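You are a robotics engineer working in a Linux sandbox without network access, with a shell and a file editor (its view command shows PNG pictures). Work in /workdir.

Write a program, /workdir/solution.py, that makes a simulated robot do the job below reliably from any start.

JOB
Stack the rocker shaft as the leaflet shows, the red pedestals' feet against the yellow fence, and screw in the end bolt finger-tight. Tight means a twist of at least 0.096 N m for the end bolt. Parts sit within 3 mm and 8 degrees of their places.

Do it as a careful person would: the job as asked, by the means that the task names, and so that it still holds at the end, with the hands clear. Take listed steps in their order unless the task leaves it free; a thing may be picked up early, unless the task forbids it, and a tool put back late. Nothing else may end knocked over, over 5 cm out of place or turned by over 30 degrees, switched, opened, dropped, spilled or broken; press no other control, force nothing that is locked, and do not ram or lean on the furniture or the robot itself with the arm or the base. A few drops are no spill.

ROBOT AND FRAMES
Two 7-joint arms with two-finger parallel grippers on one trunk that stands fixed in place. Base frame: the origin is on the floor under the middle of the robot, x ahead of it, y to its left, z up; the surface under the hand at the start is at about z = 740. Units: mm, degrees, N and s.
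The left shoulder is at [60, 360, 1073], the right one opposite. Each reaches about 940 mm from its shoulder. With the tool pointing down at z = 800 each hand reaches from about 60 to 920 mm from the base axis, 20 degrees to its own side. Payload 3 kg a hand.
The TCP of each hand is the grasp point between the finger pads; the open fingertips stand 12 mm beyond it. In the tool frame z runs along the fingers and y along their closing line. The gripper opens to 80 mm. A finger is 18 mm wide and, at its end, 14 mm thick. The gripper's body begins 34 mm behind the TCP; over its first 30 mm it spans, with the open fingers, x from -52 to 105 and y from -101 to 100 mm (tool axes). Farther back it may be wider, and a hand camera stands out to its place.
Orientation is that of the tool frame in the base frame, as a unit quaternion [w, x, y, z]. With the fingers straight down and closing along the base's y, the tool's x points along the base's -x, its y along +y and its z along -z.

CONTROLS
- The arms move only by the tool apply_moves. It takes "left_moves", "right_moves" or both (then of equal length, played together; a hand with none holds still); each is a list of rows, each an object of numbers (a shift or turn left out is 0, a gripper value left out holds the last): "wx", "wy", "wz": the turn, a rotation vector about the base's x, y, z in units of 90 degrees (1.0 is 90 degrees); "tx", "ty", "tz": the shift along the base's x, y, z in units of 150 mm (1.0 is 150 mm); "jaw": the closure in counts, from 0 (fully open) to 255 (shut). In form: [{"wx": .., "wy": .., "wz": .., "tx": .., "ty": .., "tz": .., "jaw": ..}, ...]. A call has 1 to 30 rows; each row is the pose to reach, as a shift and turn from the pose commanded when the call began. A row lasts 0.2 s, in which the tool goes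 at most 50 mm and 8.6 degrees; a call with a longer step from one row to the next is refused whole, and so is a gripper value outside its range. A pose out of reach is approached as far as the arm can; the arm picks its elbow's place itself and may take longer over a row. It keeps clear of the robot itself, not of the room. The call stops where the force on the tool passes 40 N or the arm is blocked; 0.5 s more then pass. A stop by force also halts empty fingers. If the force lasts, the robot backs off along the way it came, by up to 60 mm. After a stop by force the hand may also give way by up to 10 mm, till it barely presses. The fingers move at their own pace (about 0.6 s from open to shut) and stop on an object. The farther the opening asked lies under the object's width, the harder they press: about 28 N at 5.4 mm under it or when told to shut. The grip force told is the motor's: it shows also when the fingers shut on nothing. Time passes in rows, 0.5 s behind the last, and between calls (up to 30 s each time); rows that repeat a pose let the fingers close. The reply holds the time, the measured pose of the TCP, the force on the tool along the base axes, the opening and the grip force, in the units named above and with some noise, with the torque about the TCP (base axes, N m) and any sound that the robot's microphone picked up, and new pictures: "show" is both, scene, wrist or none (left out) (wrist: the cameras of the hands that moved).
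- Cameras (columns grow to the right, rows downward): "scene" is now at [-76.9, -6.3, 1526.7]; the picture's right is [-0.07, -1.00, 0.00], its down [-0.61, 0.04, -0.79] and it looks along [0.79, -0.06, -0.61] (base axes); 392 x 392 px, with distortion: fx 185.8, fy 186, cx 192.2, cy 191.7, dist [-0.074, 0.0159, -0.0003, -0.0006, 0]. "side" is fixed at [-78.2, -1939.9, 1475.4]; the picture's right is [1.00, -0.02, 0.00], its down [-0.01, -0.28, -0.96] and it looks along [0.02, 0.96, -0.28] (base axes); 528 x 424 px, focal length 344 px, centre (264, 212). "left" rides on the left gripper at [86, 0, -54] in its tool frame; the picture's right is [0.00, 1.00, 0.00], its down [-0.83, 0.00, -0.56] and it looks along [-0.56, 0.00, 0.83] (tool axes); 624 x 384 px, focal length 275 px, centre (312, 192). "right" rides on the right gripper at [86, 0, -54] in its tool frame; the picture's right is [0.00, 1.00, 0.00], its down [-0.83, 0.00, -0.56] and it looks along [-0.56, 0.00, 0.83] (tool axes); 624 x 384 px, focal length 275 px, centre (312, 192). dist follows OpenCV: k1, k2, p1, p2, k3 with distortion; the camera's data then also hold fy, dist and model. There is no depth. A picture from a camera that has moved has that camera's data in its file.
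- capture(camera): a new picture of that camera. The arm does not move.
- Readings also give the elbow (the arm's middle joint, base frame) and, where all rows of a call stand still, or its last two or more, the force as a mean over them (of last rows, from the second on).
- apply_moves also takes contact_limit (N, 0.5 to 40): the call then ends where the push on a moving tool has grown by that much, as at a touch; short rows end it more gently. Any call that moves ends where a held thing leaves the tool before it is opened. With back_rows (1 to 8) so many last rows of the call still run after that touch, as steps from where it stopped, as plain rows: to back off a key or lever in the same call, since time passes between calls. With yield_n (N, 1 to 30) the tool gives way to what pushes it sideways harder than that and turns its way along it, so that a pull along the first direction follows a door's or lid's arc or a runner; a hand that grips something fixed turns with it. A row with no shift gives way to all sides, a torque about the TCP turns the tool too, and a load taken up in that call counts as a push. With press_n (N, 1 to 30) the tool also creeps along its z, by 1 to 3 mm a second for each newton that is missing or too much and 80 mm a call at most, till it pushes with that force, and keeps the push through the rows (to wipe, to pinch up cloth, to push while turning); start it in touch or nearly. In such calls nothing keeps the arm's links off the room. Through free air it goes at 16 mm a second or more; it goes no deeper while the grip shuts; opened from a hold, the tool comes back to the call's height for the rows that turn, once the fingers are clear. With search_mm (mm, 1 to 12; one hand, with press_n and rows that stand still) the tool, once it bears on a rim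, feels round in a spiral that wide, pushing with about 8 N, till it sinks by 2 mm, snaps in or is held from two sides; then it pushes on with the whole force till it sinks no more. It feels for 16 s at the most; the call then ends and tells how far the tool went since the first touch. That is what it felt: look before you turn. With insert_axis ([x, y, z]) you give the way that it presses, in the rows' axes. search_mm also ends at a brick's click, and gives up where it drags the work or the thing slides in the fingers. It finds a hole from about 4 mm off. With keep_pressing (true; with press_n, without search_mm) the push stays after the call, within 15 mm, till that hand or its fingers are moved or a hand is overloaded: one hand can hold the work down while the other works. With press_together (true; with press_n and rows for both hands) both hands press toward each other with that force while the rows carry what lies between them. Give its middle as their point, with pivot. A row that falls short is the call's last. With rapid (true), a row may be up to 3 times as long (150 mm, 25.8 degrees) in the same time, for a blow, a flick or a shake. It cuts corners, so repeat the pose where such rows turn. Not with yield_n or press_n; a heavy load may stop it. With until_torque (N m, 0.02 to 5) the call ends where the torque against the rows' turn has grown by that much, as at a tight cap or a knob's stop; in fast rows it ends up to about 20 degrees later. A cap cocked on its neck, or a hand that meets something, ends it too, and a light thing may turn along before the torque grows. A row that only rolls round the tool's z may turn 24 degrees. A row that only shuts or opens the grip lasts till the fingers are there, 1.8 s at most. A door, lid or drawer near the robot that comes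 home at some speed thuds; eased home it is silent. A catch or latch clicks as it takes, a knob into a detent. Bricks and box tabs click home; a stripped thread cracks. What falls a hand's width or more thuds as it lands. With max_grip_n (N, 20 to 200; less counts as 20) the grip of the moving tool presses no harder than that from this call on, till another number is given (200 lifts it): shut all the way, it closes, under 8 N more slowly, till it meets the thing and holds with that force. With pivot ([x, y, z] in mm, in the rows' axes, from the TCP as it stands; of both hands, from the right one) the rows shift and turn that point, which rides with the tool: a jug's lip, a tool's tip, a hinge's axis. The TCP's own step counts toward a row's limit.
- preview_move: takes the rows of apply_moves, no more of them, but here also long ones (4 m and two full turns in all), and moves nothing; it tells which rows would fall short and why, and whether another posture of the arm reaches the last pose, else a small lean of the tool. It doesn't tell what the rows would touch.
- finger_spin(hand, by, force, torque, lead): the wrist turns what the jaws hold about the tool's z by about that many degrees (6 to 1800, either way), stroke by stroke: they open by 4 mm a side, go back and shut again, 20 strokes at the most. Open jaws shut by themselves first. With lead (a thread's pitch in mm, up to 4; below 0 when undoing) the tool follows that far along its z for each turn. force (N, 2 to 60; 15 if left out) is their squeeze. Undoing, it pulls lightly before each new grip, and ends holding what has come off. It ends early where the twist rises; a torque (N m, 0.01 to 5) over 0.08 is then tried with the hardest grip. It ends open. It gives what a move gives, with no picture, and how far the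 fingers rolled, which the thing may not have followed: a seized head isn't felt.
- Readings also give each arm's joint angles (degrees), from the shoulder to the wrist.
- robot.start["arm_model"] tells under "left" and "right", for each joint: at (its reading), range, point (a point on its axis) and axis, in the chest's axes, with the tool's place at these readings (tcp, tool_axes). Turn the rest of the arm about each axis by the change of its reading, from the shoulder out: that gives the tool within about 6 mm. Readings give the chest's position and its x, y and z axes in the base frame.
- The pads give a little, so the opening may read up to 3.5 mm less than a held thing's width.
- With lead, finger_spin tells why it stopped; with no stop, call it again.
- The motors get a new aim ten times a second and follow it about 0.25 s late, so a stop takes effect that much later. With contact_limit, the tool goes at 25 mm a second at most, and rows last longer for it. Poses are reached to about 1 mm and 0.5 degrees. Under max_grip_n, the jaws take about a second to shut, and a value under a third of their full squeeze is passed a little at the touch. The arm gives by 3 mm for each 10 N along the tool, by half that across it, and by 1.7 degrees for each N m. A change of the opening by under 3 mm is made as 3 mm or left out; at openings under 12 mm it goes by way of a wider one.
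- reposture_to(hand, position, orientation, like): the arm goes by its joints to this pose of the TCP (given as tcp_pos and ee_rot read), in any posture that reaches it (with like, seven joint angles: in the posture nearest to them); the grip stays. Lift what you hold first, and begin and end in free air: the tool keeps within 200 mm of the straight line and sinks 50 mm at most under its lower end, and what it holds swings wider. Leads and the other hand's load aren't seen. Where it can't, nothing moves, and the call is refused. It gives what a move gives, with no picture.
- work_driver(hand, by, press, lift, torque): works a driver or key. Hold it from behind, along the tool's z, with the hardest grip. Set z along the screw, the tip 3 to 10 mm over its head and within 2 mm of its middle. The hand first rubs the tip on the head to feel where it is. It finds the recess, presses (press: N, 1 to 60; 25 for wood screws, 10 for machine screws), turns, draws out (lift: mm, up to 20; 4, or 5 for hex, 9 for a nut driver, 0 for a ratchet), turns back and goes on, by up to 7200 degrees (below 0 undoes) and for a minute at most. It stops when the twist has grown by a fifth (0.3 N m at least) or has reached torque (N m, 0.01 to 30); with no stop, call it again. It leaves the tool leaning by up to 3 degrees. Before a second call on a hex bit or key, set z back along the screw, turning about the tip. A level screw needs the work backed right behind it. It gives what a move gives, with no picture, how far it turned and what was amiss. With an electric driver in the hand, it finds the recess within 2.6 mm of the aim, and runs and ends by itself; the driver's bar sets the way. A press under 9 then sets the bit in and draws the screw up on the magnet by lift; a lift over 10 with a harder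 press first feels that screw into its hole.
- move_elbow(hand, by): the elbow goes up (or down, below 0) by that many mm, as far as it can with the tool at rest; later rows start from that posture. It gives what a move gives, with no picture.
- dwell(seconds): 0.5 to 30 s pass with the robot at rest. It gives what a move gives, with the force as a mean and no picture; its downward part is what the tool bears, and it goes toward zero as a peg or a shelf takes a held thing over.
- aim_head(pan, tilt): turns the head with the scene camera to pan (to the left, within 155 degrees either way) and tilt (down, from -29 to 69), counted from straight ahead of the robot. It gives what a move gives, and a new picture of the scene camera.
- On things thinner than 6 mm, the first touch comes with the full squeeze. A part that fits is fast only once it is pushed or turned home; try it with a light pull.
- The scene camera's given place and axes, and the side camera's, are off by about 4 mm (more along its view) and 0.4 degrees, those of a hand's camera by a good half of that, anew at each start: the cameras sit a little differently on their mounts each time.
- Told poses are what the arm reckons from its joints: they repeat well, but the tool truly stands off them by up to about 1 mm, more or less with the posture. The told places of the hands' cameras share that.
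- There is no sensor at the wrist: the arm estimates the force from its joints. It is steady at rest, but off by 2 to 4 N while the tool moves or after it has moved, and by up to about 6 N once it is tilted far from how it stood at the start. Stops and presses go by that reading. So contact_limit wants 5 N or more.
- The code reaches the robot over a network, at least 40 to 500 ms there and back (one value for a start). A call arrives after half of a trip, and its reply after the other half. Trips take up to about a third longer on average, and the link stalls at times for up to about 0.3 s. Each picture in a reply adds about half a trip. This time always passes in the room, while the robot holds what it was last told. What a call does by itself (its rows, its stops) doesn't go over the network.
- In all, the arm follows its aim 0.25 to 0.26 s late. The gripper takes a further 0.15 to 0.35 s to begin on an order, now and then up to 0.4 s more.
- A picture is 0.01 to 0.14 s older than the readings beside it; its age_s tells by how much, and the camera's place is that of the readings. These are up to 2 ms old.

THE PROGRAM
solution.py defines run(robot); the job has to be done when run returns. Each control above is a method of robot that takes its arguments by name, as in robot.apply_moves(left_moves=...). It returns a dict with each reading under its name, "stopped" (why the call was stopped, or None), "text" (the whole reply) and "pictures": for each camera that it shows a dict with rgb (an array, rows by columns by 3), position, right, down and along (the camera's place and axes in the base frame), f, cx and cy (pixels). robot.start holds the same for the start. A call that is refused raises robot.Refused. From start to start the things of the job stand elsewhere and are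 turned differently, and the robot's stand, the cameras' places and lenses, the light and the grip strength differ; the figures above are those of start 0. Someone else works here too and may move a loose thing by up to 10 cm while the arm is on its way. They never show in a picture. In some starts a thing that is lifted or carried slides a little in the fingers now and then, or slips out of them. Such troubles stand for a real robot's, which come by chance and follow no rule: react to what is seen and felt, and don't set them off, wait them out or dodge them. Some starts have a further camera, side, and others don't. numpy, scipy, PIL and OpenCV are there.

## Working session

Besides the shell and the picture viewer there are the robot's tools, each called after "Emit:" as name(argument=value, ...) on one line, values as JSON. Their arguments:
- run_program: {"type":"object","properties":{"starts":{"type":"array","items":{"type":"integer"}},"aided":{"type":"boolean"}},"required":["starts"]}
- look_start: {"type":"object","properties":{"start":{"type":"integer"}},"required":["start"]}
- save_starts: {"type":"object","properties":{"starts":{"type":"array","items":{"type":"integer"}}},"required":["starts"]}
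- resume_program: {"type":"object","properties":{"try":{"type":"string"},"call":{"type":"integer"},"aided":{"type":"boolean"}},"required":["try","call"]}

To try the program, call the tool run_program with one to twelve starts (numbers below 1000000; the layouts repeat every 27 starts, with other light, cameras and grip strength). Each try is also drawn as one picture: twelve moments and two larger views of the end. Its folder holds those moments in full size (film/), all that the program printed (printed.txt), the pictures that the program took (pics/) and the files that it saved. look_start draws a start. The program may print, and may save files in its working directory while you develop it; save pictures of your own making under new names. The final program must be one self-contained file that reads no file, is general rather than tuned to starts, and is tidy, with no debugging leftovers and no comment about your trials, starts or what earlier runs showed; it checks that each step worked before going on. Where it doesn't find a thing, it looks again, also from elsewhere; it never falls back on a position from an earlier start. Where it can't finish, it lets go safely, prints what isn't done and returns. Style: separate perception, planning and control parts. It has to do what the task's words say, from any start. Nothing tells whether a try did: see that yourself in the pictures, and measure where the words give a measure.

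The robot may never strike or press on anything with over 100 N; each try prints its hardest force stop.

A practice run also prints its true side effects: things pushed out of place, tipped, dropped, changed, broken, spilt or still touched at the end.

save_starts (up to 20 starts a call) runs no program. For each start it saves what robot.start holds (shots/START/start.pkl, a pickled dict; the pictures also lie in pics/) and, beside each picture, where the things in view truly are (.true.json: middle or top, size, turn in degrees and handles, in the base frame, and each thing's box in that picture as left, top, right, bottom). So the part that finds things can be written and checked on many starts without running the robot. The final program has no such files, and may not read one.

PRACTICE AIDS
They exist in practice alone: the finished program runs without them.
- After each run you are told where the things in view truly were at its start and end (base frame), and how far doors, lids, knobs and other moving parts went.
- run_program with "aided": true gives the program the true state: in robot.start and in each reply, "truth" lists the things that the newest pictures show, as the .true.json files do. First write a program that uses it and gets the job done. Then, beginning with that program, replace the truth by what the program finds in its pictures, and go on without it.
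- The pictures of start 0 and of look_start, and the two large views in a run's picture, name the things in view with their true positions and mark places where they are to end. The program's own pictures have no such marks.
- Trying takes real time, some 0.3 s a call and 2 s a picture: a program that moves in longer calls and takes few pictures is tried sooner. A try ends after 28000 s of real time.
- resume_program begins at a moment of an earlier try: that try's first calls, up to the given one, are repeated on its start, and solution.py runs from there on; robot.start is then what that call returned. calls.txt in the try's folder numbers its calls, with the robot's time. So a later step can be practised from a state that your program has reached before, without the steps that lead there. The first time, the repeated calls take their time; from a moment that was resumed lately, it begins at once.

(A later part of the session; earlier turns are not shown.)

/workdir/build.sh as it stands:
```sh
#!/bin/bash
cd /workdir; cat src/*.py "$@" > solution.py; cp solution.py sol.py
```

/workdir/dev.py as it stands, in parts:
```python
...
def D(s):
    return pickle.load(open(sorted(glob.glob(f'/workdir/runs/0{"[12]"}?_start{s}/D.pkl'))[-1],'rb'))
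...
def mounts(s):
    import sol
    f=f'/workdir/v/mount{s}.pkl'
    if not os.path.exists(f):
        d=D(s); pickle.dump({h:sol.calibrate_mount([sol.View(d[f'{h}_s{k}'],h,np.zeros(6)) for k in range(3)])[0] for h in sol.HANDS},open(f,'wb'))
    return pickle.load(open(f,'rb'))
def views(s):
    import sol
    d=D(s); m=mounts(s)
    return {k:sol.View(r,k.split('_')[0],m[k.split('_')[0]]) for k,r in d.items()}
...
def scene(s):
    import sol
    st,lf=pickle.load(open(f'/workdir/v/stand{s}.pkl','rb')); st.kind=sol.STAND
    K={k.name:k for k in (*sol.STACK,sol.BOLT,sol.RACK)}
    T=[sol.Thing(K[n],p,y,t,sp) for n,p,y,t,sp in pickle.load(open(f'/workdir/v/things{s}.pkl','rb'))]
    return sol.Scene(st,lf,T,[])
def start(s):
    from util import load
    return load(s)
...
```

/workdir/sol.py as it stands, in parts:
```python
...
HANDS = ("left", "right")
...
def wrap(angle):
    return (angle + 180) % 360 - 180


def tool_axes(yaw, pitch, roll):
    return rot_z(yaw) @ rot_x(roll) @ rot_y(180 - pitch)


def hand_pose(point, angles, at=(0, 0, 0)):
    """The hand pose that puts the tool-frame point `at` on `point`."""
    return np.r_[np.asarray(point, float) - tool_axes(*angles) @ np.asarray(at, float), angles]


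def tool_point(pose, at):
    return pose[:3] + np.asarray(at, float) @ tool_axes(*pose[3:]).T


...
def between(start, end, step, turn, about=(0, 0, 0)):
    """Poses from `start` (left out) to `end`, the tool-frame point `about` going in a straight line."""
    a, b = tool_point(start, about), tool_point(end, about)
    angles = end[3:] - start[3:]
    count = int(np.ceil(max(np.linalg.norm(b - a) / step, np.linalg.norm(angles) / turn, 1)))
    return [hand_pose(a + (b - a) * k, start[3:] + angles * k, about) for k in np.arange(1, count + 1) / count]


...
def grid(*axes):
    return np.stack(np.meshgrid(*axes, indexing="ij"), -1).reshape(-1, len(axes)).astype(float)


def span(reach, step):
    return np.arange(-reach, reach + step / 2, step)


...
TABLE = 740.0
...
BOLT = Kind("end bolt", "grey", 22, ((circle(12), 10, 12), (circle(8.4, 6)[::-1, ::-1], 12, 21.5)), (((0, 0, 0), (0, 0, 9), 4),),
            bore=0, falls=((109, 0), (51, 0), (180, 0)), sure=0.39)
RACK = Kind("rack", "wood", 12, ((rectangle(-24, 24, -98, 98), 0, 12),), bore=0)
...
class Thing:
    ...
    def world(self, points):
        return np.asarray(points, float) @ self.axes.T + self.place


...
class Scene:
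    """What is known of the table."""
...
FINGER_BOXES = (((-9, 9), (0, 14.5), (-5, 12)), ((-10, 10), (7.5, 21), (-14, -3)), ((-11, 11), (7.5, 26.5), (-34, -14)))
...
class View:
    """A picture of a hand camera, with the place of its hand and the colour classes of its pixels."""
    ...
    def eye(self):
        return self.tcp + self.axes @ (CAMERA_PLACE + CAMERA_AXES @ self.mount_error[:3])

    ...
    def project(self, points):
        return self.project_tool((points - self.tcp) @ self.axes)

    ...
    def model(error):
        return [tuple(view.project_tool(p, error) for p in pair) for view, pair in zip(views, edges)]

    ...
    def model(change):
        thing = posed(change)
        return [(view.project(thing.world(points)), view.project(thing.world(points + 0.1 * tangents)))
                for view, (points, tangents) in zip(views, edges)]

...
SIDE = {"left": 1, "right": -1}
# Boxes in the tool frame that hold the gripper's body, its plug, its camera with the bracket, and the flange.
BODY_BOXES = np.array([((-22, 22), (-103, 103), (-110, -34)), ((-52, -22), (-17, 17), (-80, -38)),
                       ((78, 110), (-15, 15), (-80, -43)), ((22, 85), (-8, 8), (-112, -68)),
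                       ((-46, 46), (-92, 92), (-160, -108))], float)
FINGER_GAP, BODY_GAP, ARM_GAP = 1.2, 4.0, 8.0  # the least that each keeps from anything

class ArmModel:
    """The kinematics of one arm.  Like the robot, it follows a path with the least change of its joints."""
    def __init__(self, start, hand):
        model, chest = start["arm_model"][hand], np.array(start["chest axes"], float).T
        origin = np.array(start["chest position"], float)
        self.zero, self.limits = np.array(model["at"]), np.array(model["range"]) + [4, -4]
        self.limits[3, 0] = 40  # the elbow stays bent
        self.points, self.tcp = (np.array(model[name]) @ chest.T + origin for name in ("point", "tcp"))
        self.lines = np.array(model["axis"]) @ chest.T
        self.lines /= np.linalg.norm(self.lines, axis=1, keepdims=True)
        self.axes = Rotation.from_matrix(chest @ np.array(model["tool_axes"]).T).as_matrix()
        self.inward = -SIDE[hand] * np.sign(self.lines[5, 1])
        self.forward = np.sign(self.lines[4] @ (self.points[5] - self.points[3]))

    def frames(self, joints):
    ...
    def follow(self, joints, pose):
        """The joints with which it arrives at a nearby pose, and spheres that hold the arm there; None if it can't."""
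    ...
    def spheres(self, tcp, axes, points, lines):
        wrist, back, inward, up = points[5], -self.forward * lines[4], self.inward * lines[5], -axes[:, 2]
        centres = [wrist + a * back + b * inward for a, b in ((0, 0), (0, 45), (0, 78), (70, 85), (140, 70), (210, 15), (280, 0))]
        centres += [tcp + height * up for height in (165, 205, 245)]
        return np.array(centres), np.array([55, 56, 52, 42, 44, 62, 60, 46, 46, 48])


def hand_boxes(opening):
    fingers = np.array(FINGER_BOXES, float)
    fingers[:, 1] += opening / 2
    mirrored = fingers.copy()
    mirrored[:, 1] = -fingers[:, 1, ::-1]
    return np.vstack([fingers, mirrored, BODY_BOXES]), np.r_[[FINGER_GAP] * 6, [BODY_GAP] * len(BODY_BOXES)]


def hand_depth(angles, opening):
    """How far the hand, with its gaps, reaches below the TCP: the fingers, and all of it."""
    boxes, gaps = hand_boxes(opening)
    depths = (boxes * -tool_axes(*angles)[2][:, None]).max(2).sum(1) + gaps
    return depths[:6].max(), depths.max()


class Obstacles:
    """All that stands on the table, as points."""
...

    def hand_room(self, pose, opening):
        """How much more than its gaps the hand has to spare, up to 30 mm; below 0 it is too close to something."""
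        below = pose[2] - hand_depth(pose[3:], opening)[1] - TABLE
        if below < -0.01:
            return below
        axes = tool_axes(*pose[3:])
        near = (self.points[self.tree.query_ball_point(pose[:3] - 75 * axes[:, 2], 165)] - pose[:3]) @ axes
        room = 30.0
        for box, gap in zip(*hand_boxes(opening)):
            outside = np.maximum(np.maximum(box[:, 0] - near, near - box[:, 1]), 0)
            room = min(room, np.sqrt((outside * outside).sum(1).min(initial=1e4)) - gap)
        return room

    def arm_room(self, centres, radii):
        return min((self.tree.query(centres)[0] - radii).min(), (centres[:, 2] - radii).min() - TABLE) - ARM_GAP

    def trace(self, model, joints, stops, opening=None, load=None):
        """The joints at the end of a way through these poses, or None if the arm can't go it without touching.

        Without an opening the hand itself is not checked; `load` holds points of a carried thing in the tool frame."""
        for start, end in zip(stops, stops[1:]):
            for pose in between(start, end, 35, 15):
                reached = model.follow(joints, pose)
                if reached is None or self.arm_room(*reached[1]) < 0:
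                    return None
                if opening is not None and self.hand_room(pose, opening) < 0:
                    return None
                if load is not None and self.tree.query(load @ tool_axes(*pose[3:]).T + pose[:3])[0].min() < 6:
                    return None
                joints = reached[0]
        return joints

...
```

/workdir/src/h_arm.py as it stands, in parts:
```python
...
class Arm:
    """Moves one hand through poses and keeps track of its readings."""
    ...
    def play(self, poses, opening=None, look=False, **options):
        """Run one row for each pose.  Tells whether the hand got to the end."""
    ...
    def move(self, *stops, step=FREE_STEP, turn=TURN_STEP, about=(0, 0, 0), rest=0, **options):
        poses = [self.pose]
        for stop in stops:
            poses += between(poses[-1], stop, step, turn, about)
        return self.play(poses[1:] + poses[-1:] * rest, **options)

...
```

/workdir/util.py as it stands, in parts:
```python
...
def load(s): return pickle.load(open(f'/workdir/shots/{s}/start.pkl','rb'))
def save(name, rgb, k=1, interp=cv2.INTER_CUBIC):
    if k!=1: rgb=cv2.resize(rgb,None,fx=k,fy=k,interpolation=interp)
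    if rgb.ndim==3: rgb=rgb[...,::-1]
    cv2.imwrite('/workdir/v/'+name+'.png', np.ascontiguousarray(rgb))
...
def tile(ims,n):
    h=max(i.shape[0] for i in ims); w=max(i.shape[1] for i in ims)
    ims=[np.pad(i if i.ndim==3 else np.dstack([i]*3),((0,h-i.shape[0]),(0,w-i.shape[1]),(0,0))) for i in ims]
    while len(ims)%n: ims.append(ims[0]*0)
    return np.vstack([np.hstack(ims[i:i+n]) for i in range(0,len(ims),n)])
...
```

```bash
cd /workdir && cat > t14.py <<'EOF'
# feasibility of any grip pose (end pose only), with yaw/pitch/roll
from dev import *
from sol import *
import sol, time, sys
from multiprocessing import Pool
R=lambda a,b,c=10:tuple(range(a,b+1,c))
G={ 'rocker':[((0,-5,7),68.1,(0,0,6.5),(180,0),80,12),((0,0,7),24.4,(0,0,6.5),R(70,110)+R(250,290),32,13.2),((1.5,-22,7),12.5,(0,0,6.5),R(85,105)+R(265,285),22,11.8),((3.5,-30,7),10,(0,0,6.5),R(85,105)+R(265,285),20,11.8)],
    'pedestal':[((25.5,0,8.5),37.3,(7.5,0,9.5),(180,),46,18),((22,0,9),37.3,(0,0,6.5),(0,180,-10,10,170,190),46,18),((8.5,0,9),42.5,(0,0,6.5),R(70,110)+R(250,290),52,18)],
    'banjo':[((0,0,5),25.8,(0,0,8.5),R(-50,50)+R(130,230),34,9.3)],
    'spring':[((0,0,10),20.2,(0,0,5),tuple(range(0,360,15)),29,19)]}
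def one(s):
    sc=scene(s); st=start(s); S=sc.stand.place; out=[]
    m={h:ArmModel(st,h) for h in HANDS}; q0={}
    ob=Obstacles(sc)
    for h in HANDS:
        p0=np.r_[st[h+'_tcp_pos'],0,0,0]
        q0[h]=ob.trace(m[h],np.array(st[h+'_joint angles']),[p0,np.array([520,SIDE[h]*200,1062,-70*SIDE[h],0,0])])
    for t in sc.things:
        key=t.kind.name.split()[-1]
        if key not in G: continue
        ob=Obstacles(Scene(sc.stand,sc.leaflets,[u for u in sc.things if u.kind is RACK]),t)
        def ok():
         for roll in (0,5,-5,10,-10,15,-15,20,-20,25,-25,30,-30,40,-40):
          for gi,(pt,w,at,turns,op,top) in enumerate(G[key]):
            for pitch in (0,-7,7,-14,14,-21,25,-28,-35,-44):
                for h in HANDS:
                    for turn in turns:
                        c=-70*SIDE[h]; yaw=c+wrap(t.yaw+turn-c)
                        pose=hand_pose(t.world(pt),(yaw,pitch,roll),at)
                        pose[2]=max(pose[2],TABLE+hand_depth(pose[3:],op)[1])
                        if np.linalg.norm(tool_point(pose,(0,0,-317))-m[h].points[1])>806: continue
                        if ob.hand_room(pose,op)<0: continue
                        q=q0[h]
                        for p in between(np.array([520,SIDE[h]*200,1062,c,0,0]),pose,80,30):
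                            r=m[h].follow(q,p)
                            if r is None: break
                            q=r[0]
                        if r is not None and ob.arm_room(*r[1])>=0:
                            tips=tool_point(pose,grid([-9,9],[-w/2,w/2],[11.5]))[:,2].reshape(2,2).min(0).max()
                            return gi,pitch,roll,round(TABLE+top-tips,1)
        r=ok()
        if r is None: out.append(f'NONE {key} {(t.place-S)[:2].round()} yaw {t.yaw:.0f}')
        elif r[2]: out.append(f'{key[0]}{(t.place-S)[:2].round()}{tuple(map(float,r))}')
    return f'{s} {S[:2].round()} '+' '.join(out)
with Pool(2) as p:
    for l in p.imap(one,list(map(int,sys.argv[1:])) or range(27)): print(l)
EOF
./build.sh; time OMP_NUM_THREADS=1 python3 t14.py
```

```text
0 [710.  -0.] p[77. -3.](0.0, 7.0, 40.0, -30.8)
1 [761. -51.] p[ 91. -82.](2.0, -7.0, -10.0, 5.6) NONE rocker [113.  14.] yaw 152
2 [710. -50.] r[105.  51.](3.0, 25.0, 10.0, 5.0)
3 [710.  -0.] r[107. -39.](1.0, -7.0, -20.0, -3.1)
4 [660. 100.] r[98. 17.](2.0, -44.0, 5.0, 7.5) r[179.  43.](0.0, -35.0, 40.0, -57.3)
5 [ 660. -101.] p[99.  4.](1.0, -7.0, 40.0, -30.8)
6 [ 709. -101.] p[ 91. -30.](2.0, 0.0, 40.0, -31.0)
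7 [ 710. -101.] r[112.  46.](1.0, 25.0, 20.0, -3.0) b[-76.   7.](0.0, -7.0, 10.0, -0.1)
8 [661.   0.] r[120.   7.](1.0, -44.0, -10.0, 4.2)
9 [ 711. -100.] r[ 89. -28.](2.0, -44.0, 5.0, 7.5)
10 [711.  50.] p[105. -69.](1.0, 7.0, -15.0, 1.8) r[120.  73.](2.0, 25.0, 10.0, 4.6)
11 [660. -50.] r[109.  50.](1.0, -7.0, 10.0, 4.1)
12 [660.  -1.] s[118. -81.](0.0, -21.0, 5.0, 13.9) r[103.   7.](1.0, 25.0, 30.0, -17.4) b[203. -13.](0.0, -28.0, 40.0, -43.1)
13 [710.   0.] r[95. 76.](1.0, 7.0, 5.0, 7.8)
14 [711.  50.] r[85. 20.](1.0, -44.0, 10.0, 4.2)
15 [709.   0.] s[136. -27.](0.0, -35.0, 25.0, -5.8) r[114.  85.](0.0, -14.0, 5.0, 2.6)
16 [661.  -0.] r[ 90. -11.](1.0, -7.0, 40.0, -31.5)
17 [710. -50.] r[80. 34.](1.0, 25.0, 30.0, -17.4)
18 [709.  50.] r[135.  20.](3.0, -21.0, 25.0, -3.6)
19 [660.  -0.] r[134.  31.](0.0, -44.0, -10.0, -4.9) b[ 98. -53.](0.0, -44.0, -5.0, 3.9)
20 [661.  -0.] p[110. -80.](2.0, -28.0, 5.0, 11.0) r[107.  10.](1.0, -44.0, -5.0, 7.9)
21 [ 710. -100.] NONE spring [145.  19.] yaw 0 NONE rocker [82. -6.] yaw 168
22 [660.  99.] r[111.  52.](1.0, 0.0, 20.0, -3.1)
23 [661. -51.] 
24 [759. -50.] NONE spring [94. -6.] yaw 0
25 [711. -49.] r[125.  68.](1.0, 0.0, 20.0, -3.1) b[103. -50.](0.0, -28.0, 10.0, -0.0)
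26 [ 710. -101.] s[104. -26.](0.0, 0.0, -30.0, -2.2)
real	0m51.623s
user	1m40.895s
sys	0m0.213s
```

```bash
cd /workdir && cat > t15.py <<'EOF'
from dev import *
V=views(21); W=views(1)
ims=[(255*(v.rgb/255)**.75).astype(np.uint8) for v in (V['left_s2'],V['right_s1'],W['left_s2'],W['right_s2'])]
save('a',np.vstack([np.hstack(ims[:2]),np.hstack(ims[2:])]),1.3)
EOF
python3 t15.py; ls runs/021_start0 runs/021_start0/film; cat shots/21/pics/000_scene.true.json | head -c 1500
```

```text
runs/021_start0:
calls.txt
film
film.png
pics
printed.txt
solution.py

runs/021_start0/film:
00_0s.png
01_7s.png
02_7s.png
03_13s.png
04_19s.png
05_26s.png
06_26s.png
07_31s.png
08_38s.png
09_43s.png
10_43s.png
11_47s.png
{"time_s": 0.0, "things": [{"name": "exhaust rocker", "centre": [614.0, 132.0, 747.0], "size": [69.0, 28.0, 14.0], "yaw": 87.0, "tilt": 0, "foot_top_z": [740.0, 754.0], "box": [123, 227, 137, 233]}, {"name": "rocker pedestal", "centre": [702.0, -201.0, 749.0], "size": [38.0, 44.0, 18.0], "yaw": -27.0, "tilt": 0, "foot_top_z": [740.0, 758.0], "box": [186, 203, 195, 210]}, {"name": "intake rocker", "centre": [530.0, -70.0, 747.0], "size": [69.0, 28.0, 14.0], "yaw": -2.0, "tilt": 0, "foot_top_z": [740.0, 754.0], "box": [170, 231, 176, 242]}, {"name": "spacer spring", "centre": [855.0, -81.0, 750.0], "size": [21.0, 21.0, 20.0], "yaw": 34.0, "tilt": 0, "foot_top_z": [740.0, 760.0]}, {"name": "intake rocker", "centre": [680.0, 117.0, 747.0], "size": [69.0, 28.0, 14.0], "yaw": -90.0, "tilt": 0, "foot_top_z": [740.0, 754.0], "box": [126, 218, 139, 224]}, {"name": "rocker pedestal", "centre": [702.0, -344.0, 749.0], "size": [38.0, 44.0, 18.0], "yaw": -113.0, "tilt": 0, "foot_top_z": [740.0, 758.0], "box": [212, 199, 218, 207]}, {"name": "exhaust rocker", "centre": [654.0, -7.0, 747.0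], "size": [69.0, 28.0, 14.0], "yaw": -82.0, "tilt": 0, "foot_top_z": [740.0, 754.0], "box": [150, 216, 162, 223]}, {"name": "copper ring", "centre": [521.0, -146.0, 766.0], "size": [23.0, 23.0, 5.0], "yaw": -56.0, "tilt": 0, "foot_top_z": [764.0, 769.0]}, {"name": "oil feed banjo", "centre": [799.0, -487.0, 745.0], "size": [27.0, 42.0, 10.0], "yaw": 84.0, "tilt": 0, "foot_top_z": [740.0, 750.0]}, {"name":
```

View /workdir/v/a.png

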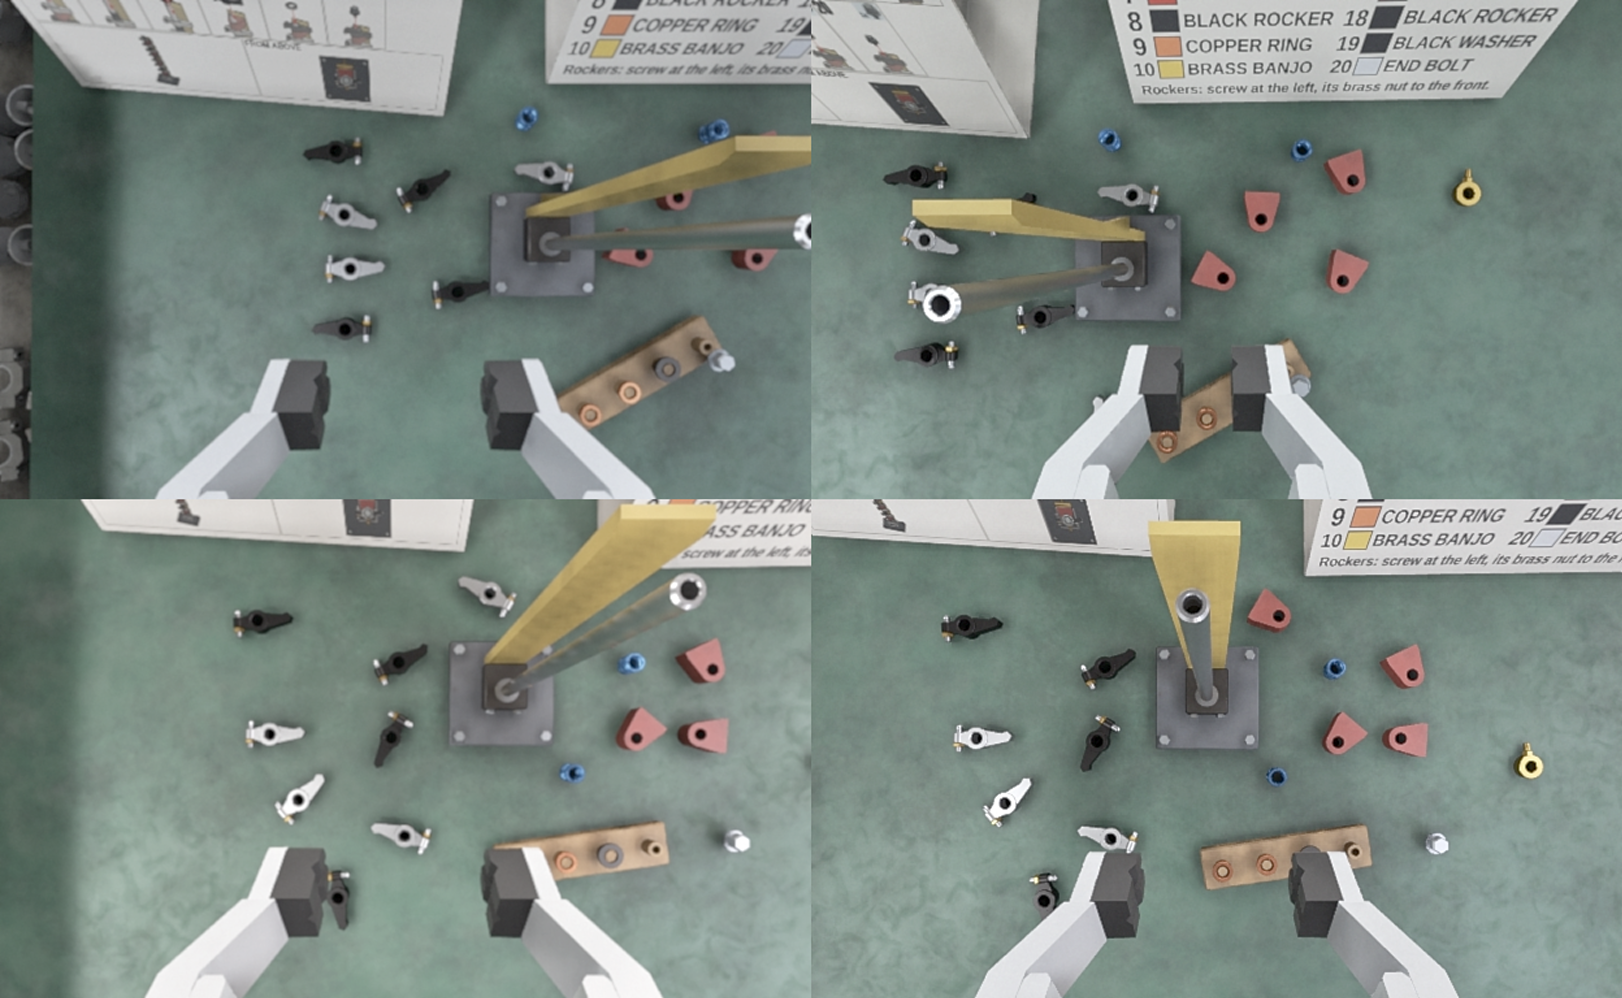

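```bash
cd /workdir && cat t2.py | head -60; ls runs/*/*.pkl | awk -F/ '{print $2}' | uniq -c | head -30; cat > x1.py <<'EOF'
import pickle
def run(robot):
    L,R=Arm(robot,'left'),Arm(robot,'right'); D={}
    def shot(n):
        L.play([L.pose],look=True); D[n]={k:v for k,v in L.reply.items() if k!='text'}
    R.move(np.array([600,-250,1120,90,0,0.]))
    L.move(np.array([600,300,1170,-90,0,0.]))
    L.move(np.array([600,120,1170,-90,56,0.]) ,rest=2)
    print(L.pose)
    for k,y in enumerate((90,180,135,0)):
        R.move(np.array([600,-230,1020,y,0,0.]),rest=2); shot(f'a{k}')
    R.move(np.array([560,-230,1020,90,0,0.]),np.array([560,-230,1050,180,-40,0.]),rest=2); shot('b')
    pickle.dump(D,open('D2.pkl','wb'))
EOF
./build.sh x1.py
```

```text
from dev import *
from util import load, project
from kin import Kin
def spheres(K,q,h):
    t,R,P,A=K.fk(q); W=P[5]; f=A[4]*np.sign(A[4]@(W-P[3])); s=A[5]*np.sign(K.A[5][1])*(-1 if h=='left' else 1); z=R[:,2]; F=t-207*z; o=(F-W)/np.linalg.norm(F-W)
    return [(W,55,0),(W+50*s,58,0),(W+75*s,50,3),(W-70*f+88*s,36,1),(W-140*f+75*s,36,1),(W-210*f+15*s,62,0),(W-280*f,58,0),(F,46,2),(F-35*z,48,2),(F+45*z,46,2),(F+80*z,46,2),(P[3],62,0)]
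ims=[]
for s_,cam in ((0,'scene'),(0,'side')):
    st=load(s_); c=st['pictures'][cam]; k=3 if cam=='scene' else 5; im=cv2.resize(c['rgb'],None,fx=k,fy=k,interpolation=cv2.INTER_CUBIC)
    for h in ('left','right'):
        K=Kin(st,h)
        for p,r,col in spheres(K,st[h+'_joint angles'],h):
            u=project(c,p); d=p-c['position']; e=np.cross(d,c['right']); e/=np.linalg.norm(e); g=np.cross(d,e); g/=np.linalg.norm(g)
            a=np.linspace(0,6.28,30)[:,None]; uv=project(c,p+r*(np.cos(a)*e+np.sin(a)*g))
            cv2.polylines(im,[(uv*k).astype(np.int32)],True,[(255,0,0),(0,0,255),(0,200,0),(255,0,255)][col],1)
    ims.append(im[220:600] if cam=='scene' else im[480:900,1200:2000])
save('a',tile(ims,1))
print(st['arm_model']['right'])     11 003_start0
     24 004_start0
      8 005_start0
      8 005_start15
      8 005_start18
      8 005_start4
      8 005_start7
      9 006_start0
      2 007_start0
     29 008_start0
     10 010_start0
      2 011_start0
     22 013_start0
     12 015_start0
      1 016_start0
      1 017_start0
      1 017_start4
      1 018_start1
      1 018_start10
      1 018_start11
      1 018_start12
      1 018_start13
      1 018_start2
      1 018_start3
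      1 018_start5
      1 018_start6
      1 018_start7
      1 018_start8
      1 018_start9
      1 019_start14
```

Emit:
run_program(starts=[4], aided=true)

```text
start 4: the program ran to its end; ended at 31 s after 13 calls; force stops 0; side effects: none; picture: runs/022_start4/film.png
truly, at the start (base frame, mm): exhaust rocker middle [464.0, 289.0, 747.0], turned 114.0 degrees; rocker pedestal middle [624.0, -25.0, 749.0], turned -87.0 degrees; intake rocker middle [488.0, 191.0, 747.0], turned 147.0 degrees; spacer spring middle [730.0, -161.0, 750.0], turned 54.0 degrees; intake rocker middle [564.0, 264.0, 747.0], turned -99.0 degrees; rocker pedestal middle [642.0, -113.0, 749.0], turned -56.0 degrees; exhaust rocker middle [615.0, 230.0, 747.0], turned -89.0 degrees; oil feed banjo middle [564.0, -232.0, 745.0], turned -152.0 degrees; exhaust rocker middle [758.0, 111.0, 747.0], turned -80.0 degrees; rocker pedestal middle [772.0, -31.0, 749.0], turned 171.0 degrees; intake rocker middle [685.0, 273.0, 747.0], turned 139.0 degrees; spacer spring middle [589.0, 107.0, 750.0], turned -170.0 degrees; intake rocker middle [839.0, 137.0, 747.0], turned -78.0 degrees; rocker pedestal middle [659.0, -225.0, 749.0], turned 97.0 degrees; exhaust rocker middle [792.0, 226.0, 747.0], turned -84.0 degrees; end bolt middle [457.0, -131.0, 752.0], turned 20.0 degrees
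truly, at the end (base frame, mm): exhaust rocker middle [464.0, 289.0, 747.0], turned 114.0 degrees; rocker pedestal middle [624.0, -25.0, 749.0], turned -87.0 degrees; intake rocker middle [488.0, 191.0, 747.0], turned 147.0 degrees; spacer spring middle [730.0, -161.0, 750.0], turned 54.0 degrees; intake rocker middle [564.0, 264.0, 747.0], turned -99.0 degrees; rocker pedestal middle [642.0, -113.0, 749.0], turned -56.0 degrees; exhaust rocker middle [615.0, 230.0, 747.0], turned -89.0 degrees; oil feed banjo middle [564.0, -232.0, 745.0], turned -152.0 degrees; exhaust rocker middle [758.0, 111.0, 747.0], turned -80.0 degrees; rocker pedestal middle [772.0, -31.0, 749.0], turned 171.0 degrees; intake rocker middle [685.0, 273.0, 747.0], turned 139.0 degrees; spacer spring middle [589.0, 107.0, 750.0], turned -170.0 degrees; intake rocker middle [839.0, 137.0, 747.0], turned -78.0 degrees; rocker pedestal middle [659.0, -225.0, 749.0], turned 97.0 degrees; exhaust rocker middle [792.0, 226.0, 747.0], turned -84.0 degrees; end bolt middle [457.0, -131.0, 752.0], turned 20.0 degrees
[ 600.  120. 1170.  -90.   56.    0.]
```

```bash
cd /workdir && cat > t16.py <<'EOF'
from dev import *
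from sol import *
d=pickle.load(open('runs/022_start4/D2.pkl','rb')); st=start(4); m=ArmModel(st,'right'); ims=[]
for n,r in d.items():
    v=View(r,'left',mounts(4)['left']); k=2
    im=cv2.resize((255*(v.rgb/255)**.9).astype(np.uint8),None,fx=k,fy=k,interpolation=cv2.INTER_CUBIC)
    fr=m.frames(np.array(r['right_joint angles'])); tcp,ax=fr[:2]
    for c,rad in zip(*m.spheres(*fr)):
        dd=c-v.eye; e=np.cross(dd,[0,0,1]); e/=np.linalg.norm(e); g=np.cross(dd,e); g/=np.linalg.norm(g); a=np.linspace(0,6.28,40)[:,None]
        cv2.polylines(im,[(v.project(c+rad*(np.cos(a)*e+np.sin(a)*g))*k).astype(np.int32)],True,(255,0,0),1)
    for b in BODY_BOXES:
        px=(v.project(grid(*b)@ax.T+tcp)*k).astype(np.int32)
        for i in range(8):
            for j in (1,2,4):
                if not i&j: cv2.line(im,tuple(px[i].tolist()),tuple(px[i|j].tolist()),(0,90,255),1)
    ims.append(im[:600,280:900]); print(n,r['right_joint angles'])
save('a',tile(ims,3))
EOF
python3 t16.py
```

```text
a0 [12.5, 4.4, 1.1, 120.8, -0.2, 54.8, -76.3]
a1 [8.9, 4.4, 4.8, 121.0, -0.6, 54.5, -166.1]
a2 [10.2, 4.4, 3.5, 120.9, -0.5, 54.7, -121.1]
a3 [14.0, 4.4, -0.4, 121.0, 0.0, 54.6, 13.7]
b [10.1, -12.5, -0.8, 148.4, -53.6, 7.7, -119.5]
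```

View /workdir/v/a.png

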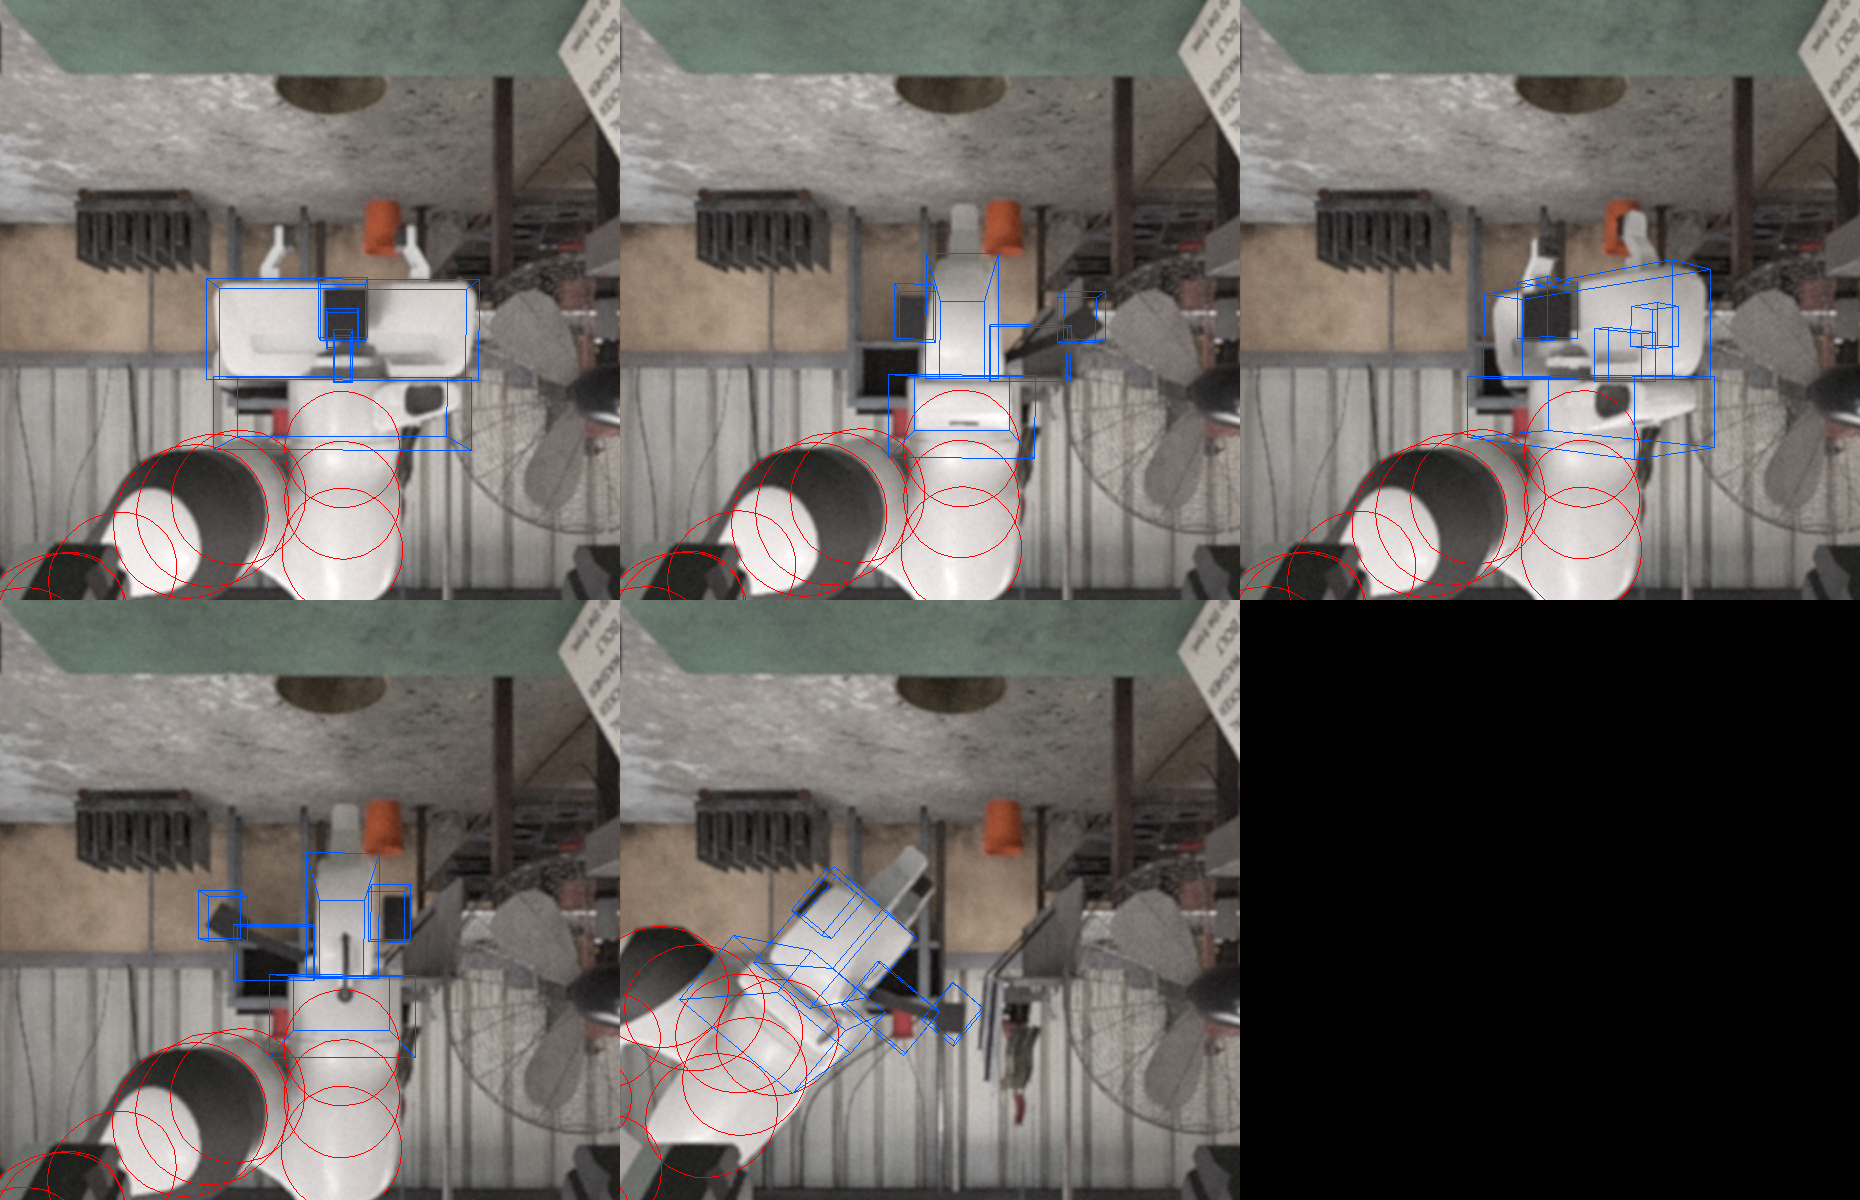

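```bash
cd /workdir && python3 - <<'EOF'
p='src/f_reach.py'; s=open(p).read()
s=s.replace('''# Boxes in the tool frame that hold the gripper's body, its plug, its camera with the bracket, and the flange.
BODY_BOXES = np.array([((-22, 22), (-103, 103), (-110, -34)), ((-52, -22), (-17, 17), (-80, -38)),
                       ((78, 110), (-15, 15), (-80, -43)), ((22, 85), (-8, 8), (-112, -68)),
                       ((-46, 46), (-92, 92), (-160, -108))], float)
FINGER_GAP, BODY_GAP, ARM_GAP = 1.2, 4.0, 8.0  # the least that each keeps from anything''','''# Boxes in the right tool's frame that hold the gripper's body, its plug, its camera with the bracket, and
# the handle on the wrist.  The left hand is its mirror image.
BODY_BOXES = np.array([((-22, 22), (-102, 102), (-108, -34)), ((-52, -22), (-17, 17), (-78, -38)),
                       ((78, 106), (-15, 15), (-80, -43)), ((22, 85), (-8, 8), (-108, -66)),
                       ((-38, 38), (-90, 0), (-146, -106))], float)
FINGER_GAP, BODY_GAP, ARM_GAP = 1.2, 4.0, 6.0  # the least that each keeps from anything''')
s=s.replace("for height in (165, 205, 245)]","for height in (125, 165, 205, 245)]").replace("[55, 56, 52, 42, 44, 62, 60, 46, 46, 48]","[55, 56, 52, 42, 44, 62, 60, 47, 46, 46, 48]")
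s=s.replace('''def hand_boxes(opening):
    fingers = np.array(FINGER_BOXES, float)
    fingers[:, 1] += opening / 2
    mirrored = fingers.copy()
    mirrored[:, 1] = -fingers[:, 1, ::-1]
    return np.vstack([fingers, mirrored, BODY_BOXES]), np.r_[[FINGER_GAP] * 6, [BODY_GAP] * len(BODY_BOXES)]
''','''def mirrored(boxes):
    return np.stack([boxes[:, 0], -boxes[:, 1, ::-1], boxes[:, 2]], 1)


def hand_boxes(hand, opening):
    finger = np.array(FINGER_BOXES, float) + [[0], [opening / 2], [0]]
    boxes = np.vstack([finger, mirrored(finger), BODY_BOXES if hand == "right" else mirrored(BODY_BOXES)])
    return boxes, np.r_[[FINGER_GAP] * 6, [BODY_GAP] * len(BODY_BOXES)]
''')
s=s.replace("def hand_depth(angles, opening):","def hand_depth(hand, angles, opening):").replace("boxes, gaps = hand_boxes(opening)","boxes, gaps = hand_boxes(hand, opening)")
s=s.replace("def hand_room(self, pose, opening):","def hand_room(self, hand, pose, opening):").replace("hand_depth(pose[3:], opening)","hand_depth(hand, pose[3:], opening)").replace("zip(*hand_boxes(opening))","zip(*hand_boxes(hand, opening))").replace("self.hand_room(pose, opening)","self.hand_room(model.hand, pose, opening)")
s=s.replace("        model, chest = start","        self.hand = hand\n        model, chest = start")
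open(p,'w').write(s)
EOF
./build.sh; cat > t17.py <<'EOF'
# can a finger corner get into the bore?
from dev import *
from sol import *
import sol, time, sys
from multiprocessing import Pool
def one(s):
    sc=scene(s); st=start(s); S=sc.stand.place; out=[]
    m={h:ArmModel(st,h) for h in HANDS}; q0={}
    ob=Obstacles(sc)
    for h in HANDS:
        p0=np.r_[st[h+'_tcp_pos'],0,0,0]
        q0[h]=ob.trace(m[h],np.array(st[h+'_joint angles']),[p0,np.array([520,SIDE[h]*200,1062,-70*SIDE[h],0,0])])
    for t in sc.things:
        d=(t.place-S)[:2]
        if t.kind in (RACK,BOLT) or d[0]<50 or abs(d[1])>100: continue
        ob=Obstacles(Scene(sc.stand,sc.leaflets,[u for u in sc.things if u.kind is RACK]),t)
        good=[]
        for h,op in product(HANDS,(0,80)):
            c=-70*SIDE[h]; tips=grid([-8.5,8.5],[-op/2-14.5,op/2+14.5],[11])
            for ang in grid(c+span(165,15),np.arange(-60,31,10),span(48,8)):
                tip=tips[(tips@tool_axes(*ang).T)[:,2].argmin()]
                pose=hand_pose(t.world([0,0,t.kind.height-2]),ang,tip)
                if np.linalg.norm(tool_point(pose,(0,0,-212))-m[h].points[1])>803: continue
                if ob.hand_room(h,pose,op)<0: continue
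                q=q0[h]
                for p in between(np.array([520,SIDE[h]*200,1062,c,0,0]),pose,120,45):
                    r=m[h].follow(q,p)
                    if r is None: break
                    q=r[0]
                if r is not None and ob.arm_room(*r[1])>=0: good.append((min(ob.hand_room(h,pose,op),ob.arm_room(*r[1])),h[0],op,*ang))
        good.sort(reverse=True)
        out.append(f'{t.kind.name.split()[-1][:3]}{d.round()} n={len(good)} '+(('%.0f %s %d y%d p%d r%d'%good[0]) if good else 'NONE')+';')
    return f'{s} '+' '.join(out)
with Pool(2) as p:
    for l in p.imap(one,list(map(int,sys.argv[1:])) or range(27)): print(l)
EOF
time OMP_NUM_THREADS=1 python3 t17.py
```

```text
0 ped[77. -3.] n=1 3 r 0 y-80 p-50 r8;
1 ped[ 91. -82.] n=291 30 r 80 y115 p0 r-40; roc[113.  14.] n=0 NONE;
2 ped[ 98. -68.] n=388 30 r 80 y145 p0 r-48; roc[105.  51.] n=63 18 l 80 y5 p0 r-48;
3 roc[107. -39.] n=71 22 r 80 y175 p0 r-48;
4 roc[98. 17.] n=64 23 l 80 y-160 p30 r40; roc[179.  43.] n=13 9 l 0 y-175 p-30 r16;
5 ped[99.  4.] n=36 15 r 80 y175 p20 r-48; roc[103.  97.] n=946 30 r 80 y235 p0 r48;
6 ped[ 91. -30.] n=61 21 r 80 y-80 p-50 r-24; ban[149. -97.] n=186 27 r 80 y175 p-40 r0;
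7 roc[112.  46.] n=9 16 l 80 y5 p20 r0;
8 roc[120.   7.] n=28 17 l 80 y-205 p-10 r48;
9 roc[ 89. -28.] n=40 17 r 80 y-80 p-50 r-24;
10 ped[105. -69.] n=171 29 r 80 y-5 p0 r48; roc[120.  73.] n=221 30 l 80 y5 p0 r-48;
11 roc[109.  50.] n=160 24 l 80 y-10 p10 r-48;
12 spr[118. -81.] n=524 30 r 80 y145 p-10 r0; roc[103.   7.] n=27 13 l 80 y-25 p0 r-48; roc[62. 92.] n=1088 30 l 80 y50 p0 r0; ban[203. -13.] n=0 NONE;
13 ped[104. -88.] n=544 30 r 80 y175 p-20 r-48; roc[95. 76.] n=298 30 l 80 y20 p10 r0;
14 roc[85. 20.] n=23 9 l 80 y80 p-60 r16;
15 spr[136. -27.] n=29 22 r 80 y190 p-20 r-48; roc[114.  85.] n=402 30 l 80 y20 p-10 r-48;
16 roc[ 90. -11.] n=30 14 r 80 y-65 p-60 r-16;
17 roc[80. 34.] n=54 11 l 80 y-115 p30 r32;
18 ped[139. -93.] n=356 30 r 80 y-5 p30 r-8; roc[135.  20.] n=12 13 l 80 y-145 p-10 r48;
19 roc[134.  31.] n=80 24 l 80 y-190 p-10 r48; ban[ 98. -53.] n=127 20 r 80 y-5 p-20 r40;
20 ped[110. -80.] n=442 30 r 80 y145 p-10 r0; roc[107.  10.] n=35 15 l 0 y65 p-40 r0;
21 spr[145.  19.] n=0 NONE; roc[82. -6.] n=3 4 r 0 y-80 p-50 r8;
22 ped[ 66. -76.] n=934 18 l 80 y-145 p-50 r0; spr[128. -91.] n=806 30 r 80 y190 p-40 r0; roc[111.  52.] n=80 25 l 80 y5 p-10 r-48;
23 roc[113.  68.] n=307 30 l 80 y5 p0 r-48;
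24 spr[94. -6.] n=0 NONE;
25 roc[125.  68.] n=84 26 l 80 y5 p20 r0; ban[103. -50.] n=81 18 r 80 y115 p30 r8;
26 spr[104. -26.] n=28 15 r 80 y10 p0 r48; roc[88. 95.] n=601 30 r 80 y235 p0 r48;
real	2m45.046s
user	5m22.660s
sys	0m0.143s
```

```bash
cd /workdir && cat > t18.py <<'EOF'
# optimise true clearance (no gaps) for a fingertip at a given point
from dev import *
from sol import *
import sol, time, sys
from scipy.optimize import minimize
from multiprocessing import Pool
def rooms(ob,m,q0,pose,op,own):
    h=m.hand; ax=tool_axes(*pose[3:]); boxes,gaps=hand_boxes(h,op)
    near=(ob.points[ob.tree.query_ball_point(pose[:3]-75*ax[:,2],165)]-pose[:3])@ax
    R=[]
    for b in boxes:
        d=np.maximum(b[:,0]-near,near-b[:,1]); sd=np.linalg.norm(np.maximum(d,0),axis=1)+np.minimum(d.max(1),0)
        R.append(sd.min(initial=50))
    low=(pose[2]-(boxes*-ax[2][:,None]).max(2).sum(1)-TABLE)
    # closed-form wrist: toward the shoulder, in the plane of the tool axis
    F=pose[:3]-212*ax[:,2]; sh=m.points[1]; u=sh-F; u-=(u@ax[:,2])*ax[:,2]; u/=np.linalg.norm(u); W=F+88*u
    back=(sh-W)/np.linalg.norm(sh-W); n=np.cross(ax[:,2],u); n*=np.sign(n@m._in(ax,u))
    cs=[W+a*back+b*n for a,b in ((0,0),(0,45),(0,78),(70,85),(140,70),(210,15),(280,0))]+[pose[:3]-k*ax[:,2] for k in (125,165,205,245)]
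    ar=ob.tree.query(cs)[0]-np.array([55,56,52,42,44,62,60,47,46,46,48])
    return dict(reach=719-np.linalg.norm(W-sh),fing=min(R[:6])+3,body=R[6],plug=R[7],cam=min(R[8:10]),handle=R[10],table=low[6:].min(),wrist=ar[:7].min(),flange=ar[7:].min())
def one(job):
    s,name,off=job
    sc=scene(s); st=start(s); S=sc.stand.place; m={h:ArmModel(st,h) for h in HANDS}
    t=min([u for u in sc.things if name in u.kind.name],key=lambda u:np.linalg.norm(u.place-S-[110,0,0]))
    ob=Obstacles(Scene(sc.stand,sc.leaflets,[]),t); P=t.world(off); res=[]
    rng=np.random.default_rng(0)
    for h in HANDS:
        m[h]._in=lambda ax,u,h=h:np.cross(ax[:,2],u)*(-1 if h=='right' else 1)*-1
        def f(x,full=False):
            op=np.clip(x[3],0,80); ang=x[:3]; tips=grid([-8.5,8.5],[-op/2-14.5,op/2+14.5],[11]); tip=tips[(tips@tool_axes(*ang).T)[:,2].argmin()]
            r=rooms(ob,m[h],None,hand_pose(P,ang,tip),op,t)
            return r if full else -min(r.values())
        X=np.c_[rng.uniform(-180,180,1500),rng.uniform(-75,35,1500),rng.uniform(-55,55,1500),rng.choice([0,80],1500)]
        v=np.array([f(x) for x in X])
        for x in X[np.argsort(v)[:6]]:
            r=minimize(f,x,method='Nelder-Mead',options=dict(initial_simplex=x+np.r_[np.zeros((1,4)),np.eye(4)*8],maxfev=250))
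            res.append((-r.fun,h,r.x.round(),{k:round(u) for k,u in f(r.x,True).items()}))
    res.sort(key=lambda r:-r[0])
    return f'{s} {name} {(P-S).round()}\n'+'\n'.join(f'   {a:.1f} {h} {x} {d}' for a,h,x,d in (res[0],next(r for r in res if abs(wrap(r[2][0]-res[0][2][0]))>50)))
# check inward sign
st=start(0)
for h in HANDS:
    m=ArmModel(st,h); tcp,ax,P,L=m.frames(np.array(st[h+'_joint angles'])); u=P[5]-(tcp-212*ax[:,2]); u/=np.linalg.norm(u); print(h,m.inward*L[5],np.cross(ax[:,2],u)*(1 if h=='right' else -1))
with Pool(2) as p:
    for l in p.imap(one,[(1,'rocker',(0,0,12)),(1,'rocker',(0,24,10)),(12,'banjo',(0,0,8)),(12,'banjo',(-22,0,6)),(21,'spring',(0,0,18)),(21,'rocker',(0,0,12)),(24,'spring',(0,0,18)),(0,'pedestal',(0,0,16))]): print(l)
EOF
time OMP_NUM_THREADS=1 python3 t18.py
```

```text
left [-0.02 -1.   -0.  ] [-0.02 -1.   -0.  ]
right [-0.44  0.9  -0.  ] [-0.44  0.9  -0.  ]
1 rocker [113.  14.   9.]
   0.3 left [102. -58.   8.  91.] {'reach': 1, 'fing': 0, 'body': 0, 'plug': 2, 'cam': 20, 'handle': 50, 'table': 6, 'wrist': 83, 'flange': 47}
   -0.6 right [160.   0. -54.  80.] {'reach': 0, 'fing': 28, 'body': -1, 'plug': 1, 'cam': 50, 'handle': 13, 'table': 1, 'wrist': 3, 'flange': 8}
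1 rocker [102.  -7.   7.]
   1.1 right [15. 21. 29.  6.] {'reach': 2, 'fing': 24, 'body': 1, 'plug': 50, 'cam': 1, 'handle': 38, 'table': 1, 'wrist': 1, 'flange': 12}
   -0.4 right [154.  -0. -46.  90.] {'reach': 0, 'fing': 32, 'body': 2, 'plug': 0, 'cam': 33, 'handle': 23, 'table': 7, 'wrist': 0, 'flange': 17}
12 banjo [203. -13.   5.]
   8.5 right [-90. -35.  -0.  80.] {'reach': 9, 'fing': 28, 'body': 9, 'plug': 31, 'cam': 50, 'handle': 30, 'table': 24, 'wrist': 9, 'flange': 36}
   -1.5 right [-161.  -58.   16.   85.] {'reach': 29, 'fing': -1, 'body': -1, 'plug': 19, 'cam': 50, 'handle': -1, 'table': 7, 'wrist': 1, 'flange': 22}
12 banjo [201. -35.   3.]
   3.0 right [-172.  -48.   14.   93.] {'reach': 44, 'fing': 3, 'body': 13, 'plug': 30, 'cam': 28, 'handle': 4, 'table': 14, 'wrist': 21, 'flange': 3}
   2.5 right [-32.  -4.  46.  90.] {'reach': 3, 'fing': 9, 'body': 3, 'plug': 11, 'cam': 38, 'handle': 24, 'table': 3, 'wrist': 3, 'flange': 22}
21 spring [145.  19.  16.]
   4.2 right [-79. -46.  40.  87.] {'reach': 4, 'fing': 25, 'body': 4, 'plug': 12, 'cam': 43, 'handle': 37, 'table': 4, 'wrist': 4, 'flange': 54}
   3.9 right [-161.  -20.  -52.   89.] {'reach': 4, 'fing': 38, 'body': 15, 'plug': 30, 'cam': 4, 'handle': 37, 'table': 4, 'wrist': 4, 'flange': 55}
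21 rocker [82. -6. 10.]
   12.0 right [-70. -45.  10. -23.] {'reach': 12, 'fing': 16, 'body': 12, 'plug': 40, 'cam': 12, 'handle': 50, 'table': 16, 'wrist': 30, 'flange': 55}
   8.4 right [127.  35. -29.  57.] {'reach': 22, 'fing': 13, 'body': 8, 'plug': 13, 'cam': 12, 'handle': 49, 'table': 8, 'wrist': 8, 'flange': 43}
24 spring [94. -6. 15.]
   5.3 right [ 9. 16. 32. -2.] {'reach': 7, 'fing': 21, 'body': 5, 'plug': 45, 'cam': 5, 'handle': 38, 'table': 5, 'wrist': 5, 'flange': 14}
   3.3 right [136.  16. -43.  85.] {'reach': 3, 'fing': 18, 'body': 3, 'plug': 3, 'cam': 5, 'handle': 21, 'table': 15, 'wrist': 3, 'flange': 15}
0 pedestal [77. -3. 14.]
   9.0 right [-80. -54.   8.  -1.] {'reach': 9, 'fing': 12, 'body': 9, 'plug': 26, 'cam': 17, 'handle': 50, 'table': 9, 'wrist': 62, 'flange': 58}
   6.7 left [-19.   7. -51.  85.] {'reach': 7, 'fing': 19, 'body': 7, 'plug': 46, 'cam': 7, 'handle': 44, 'table': 7, 'wrist': 27, 'flange': 26}
real	1m4.042s
user	2m3.426s
sys	0m0.165s
```

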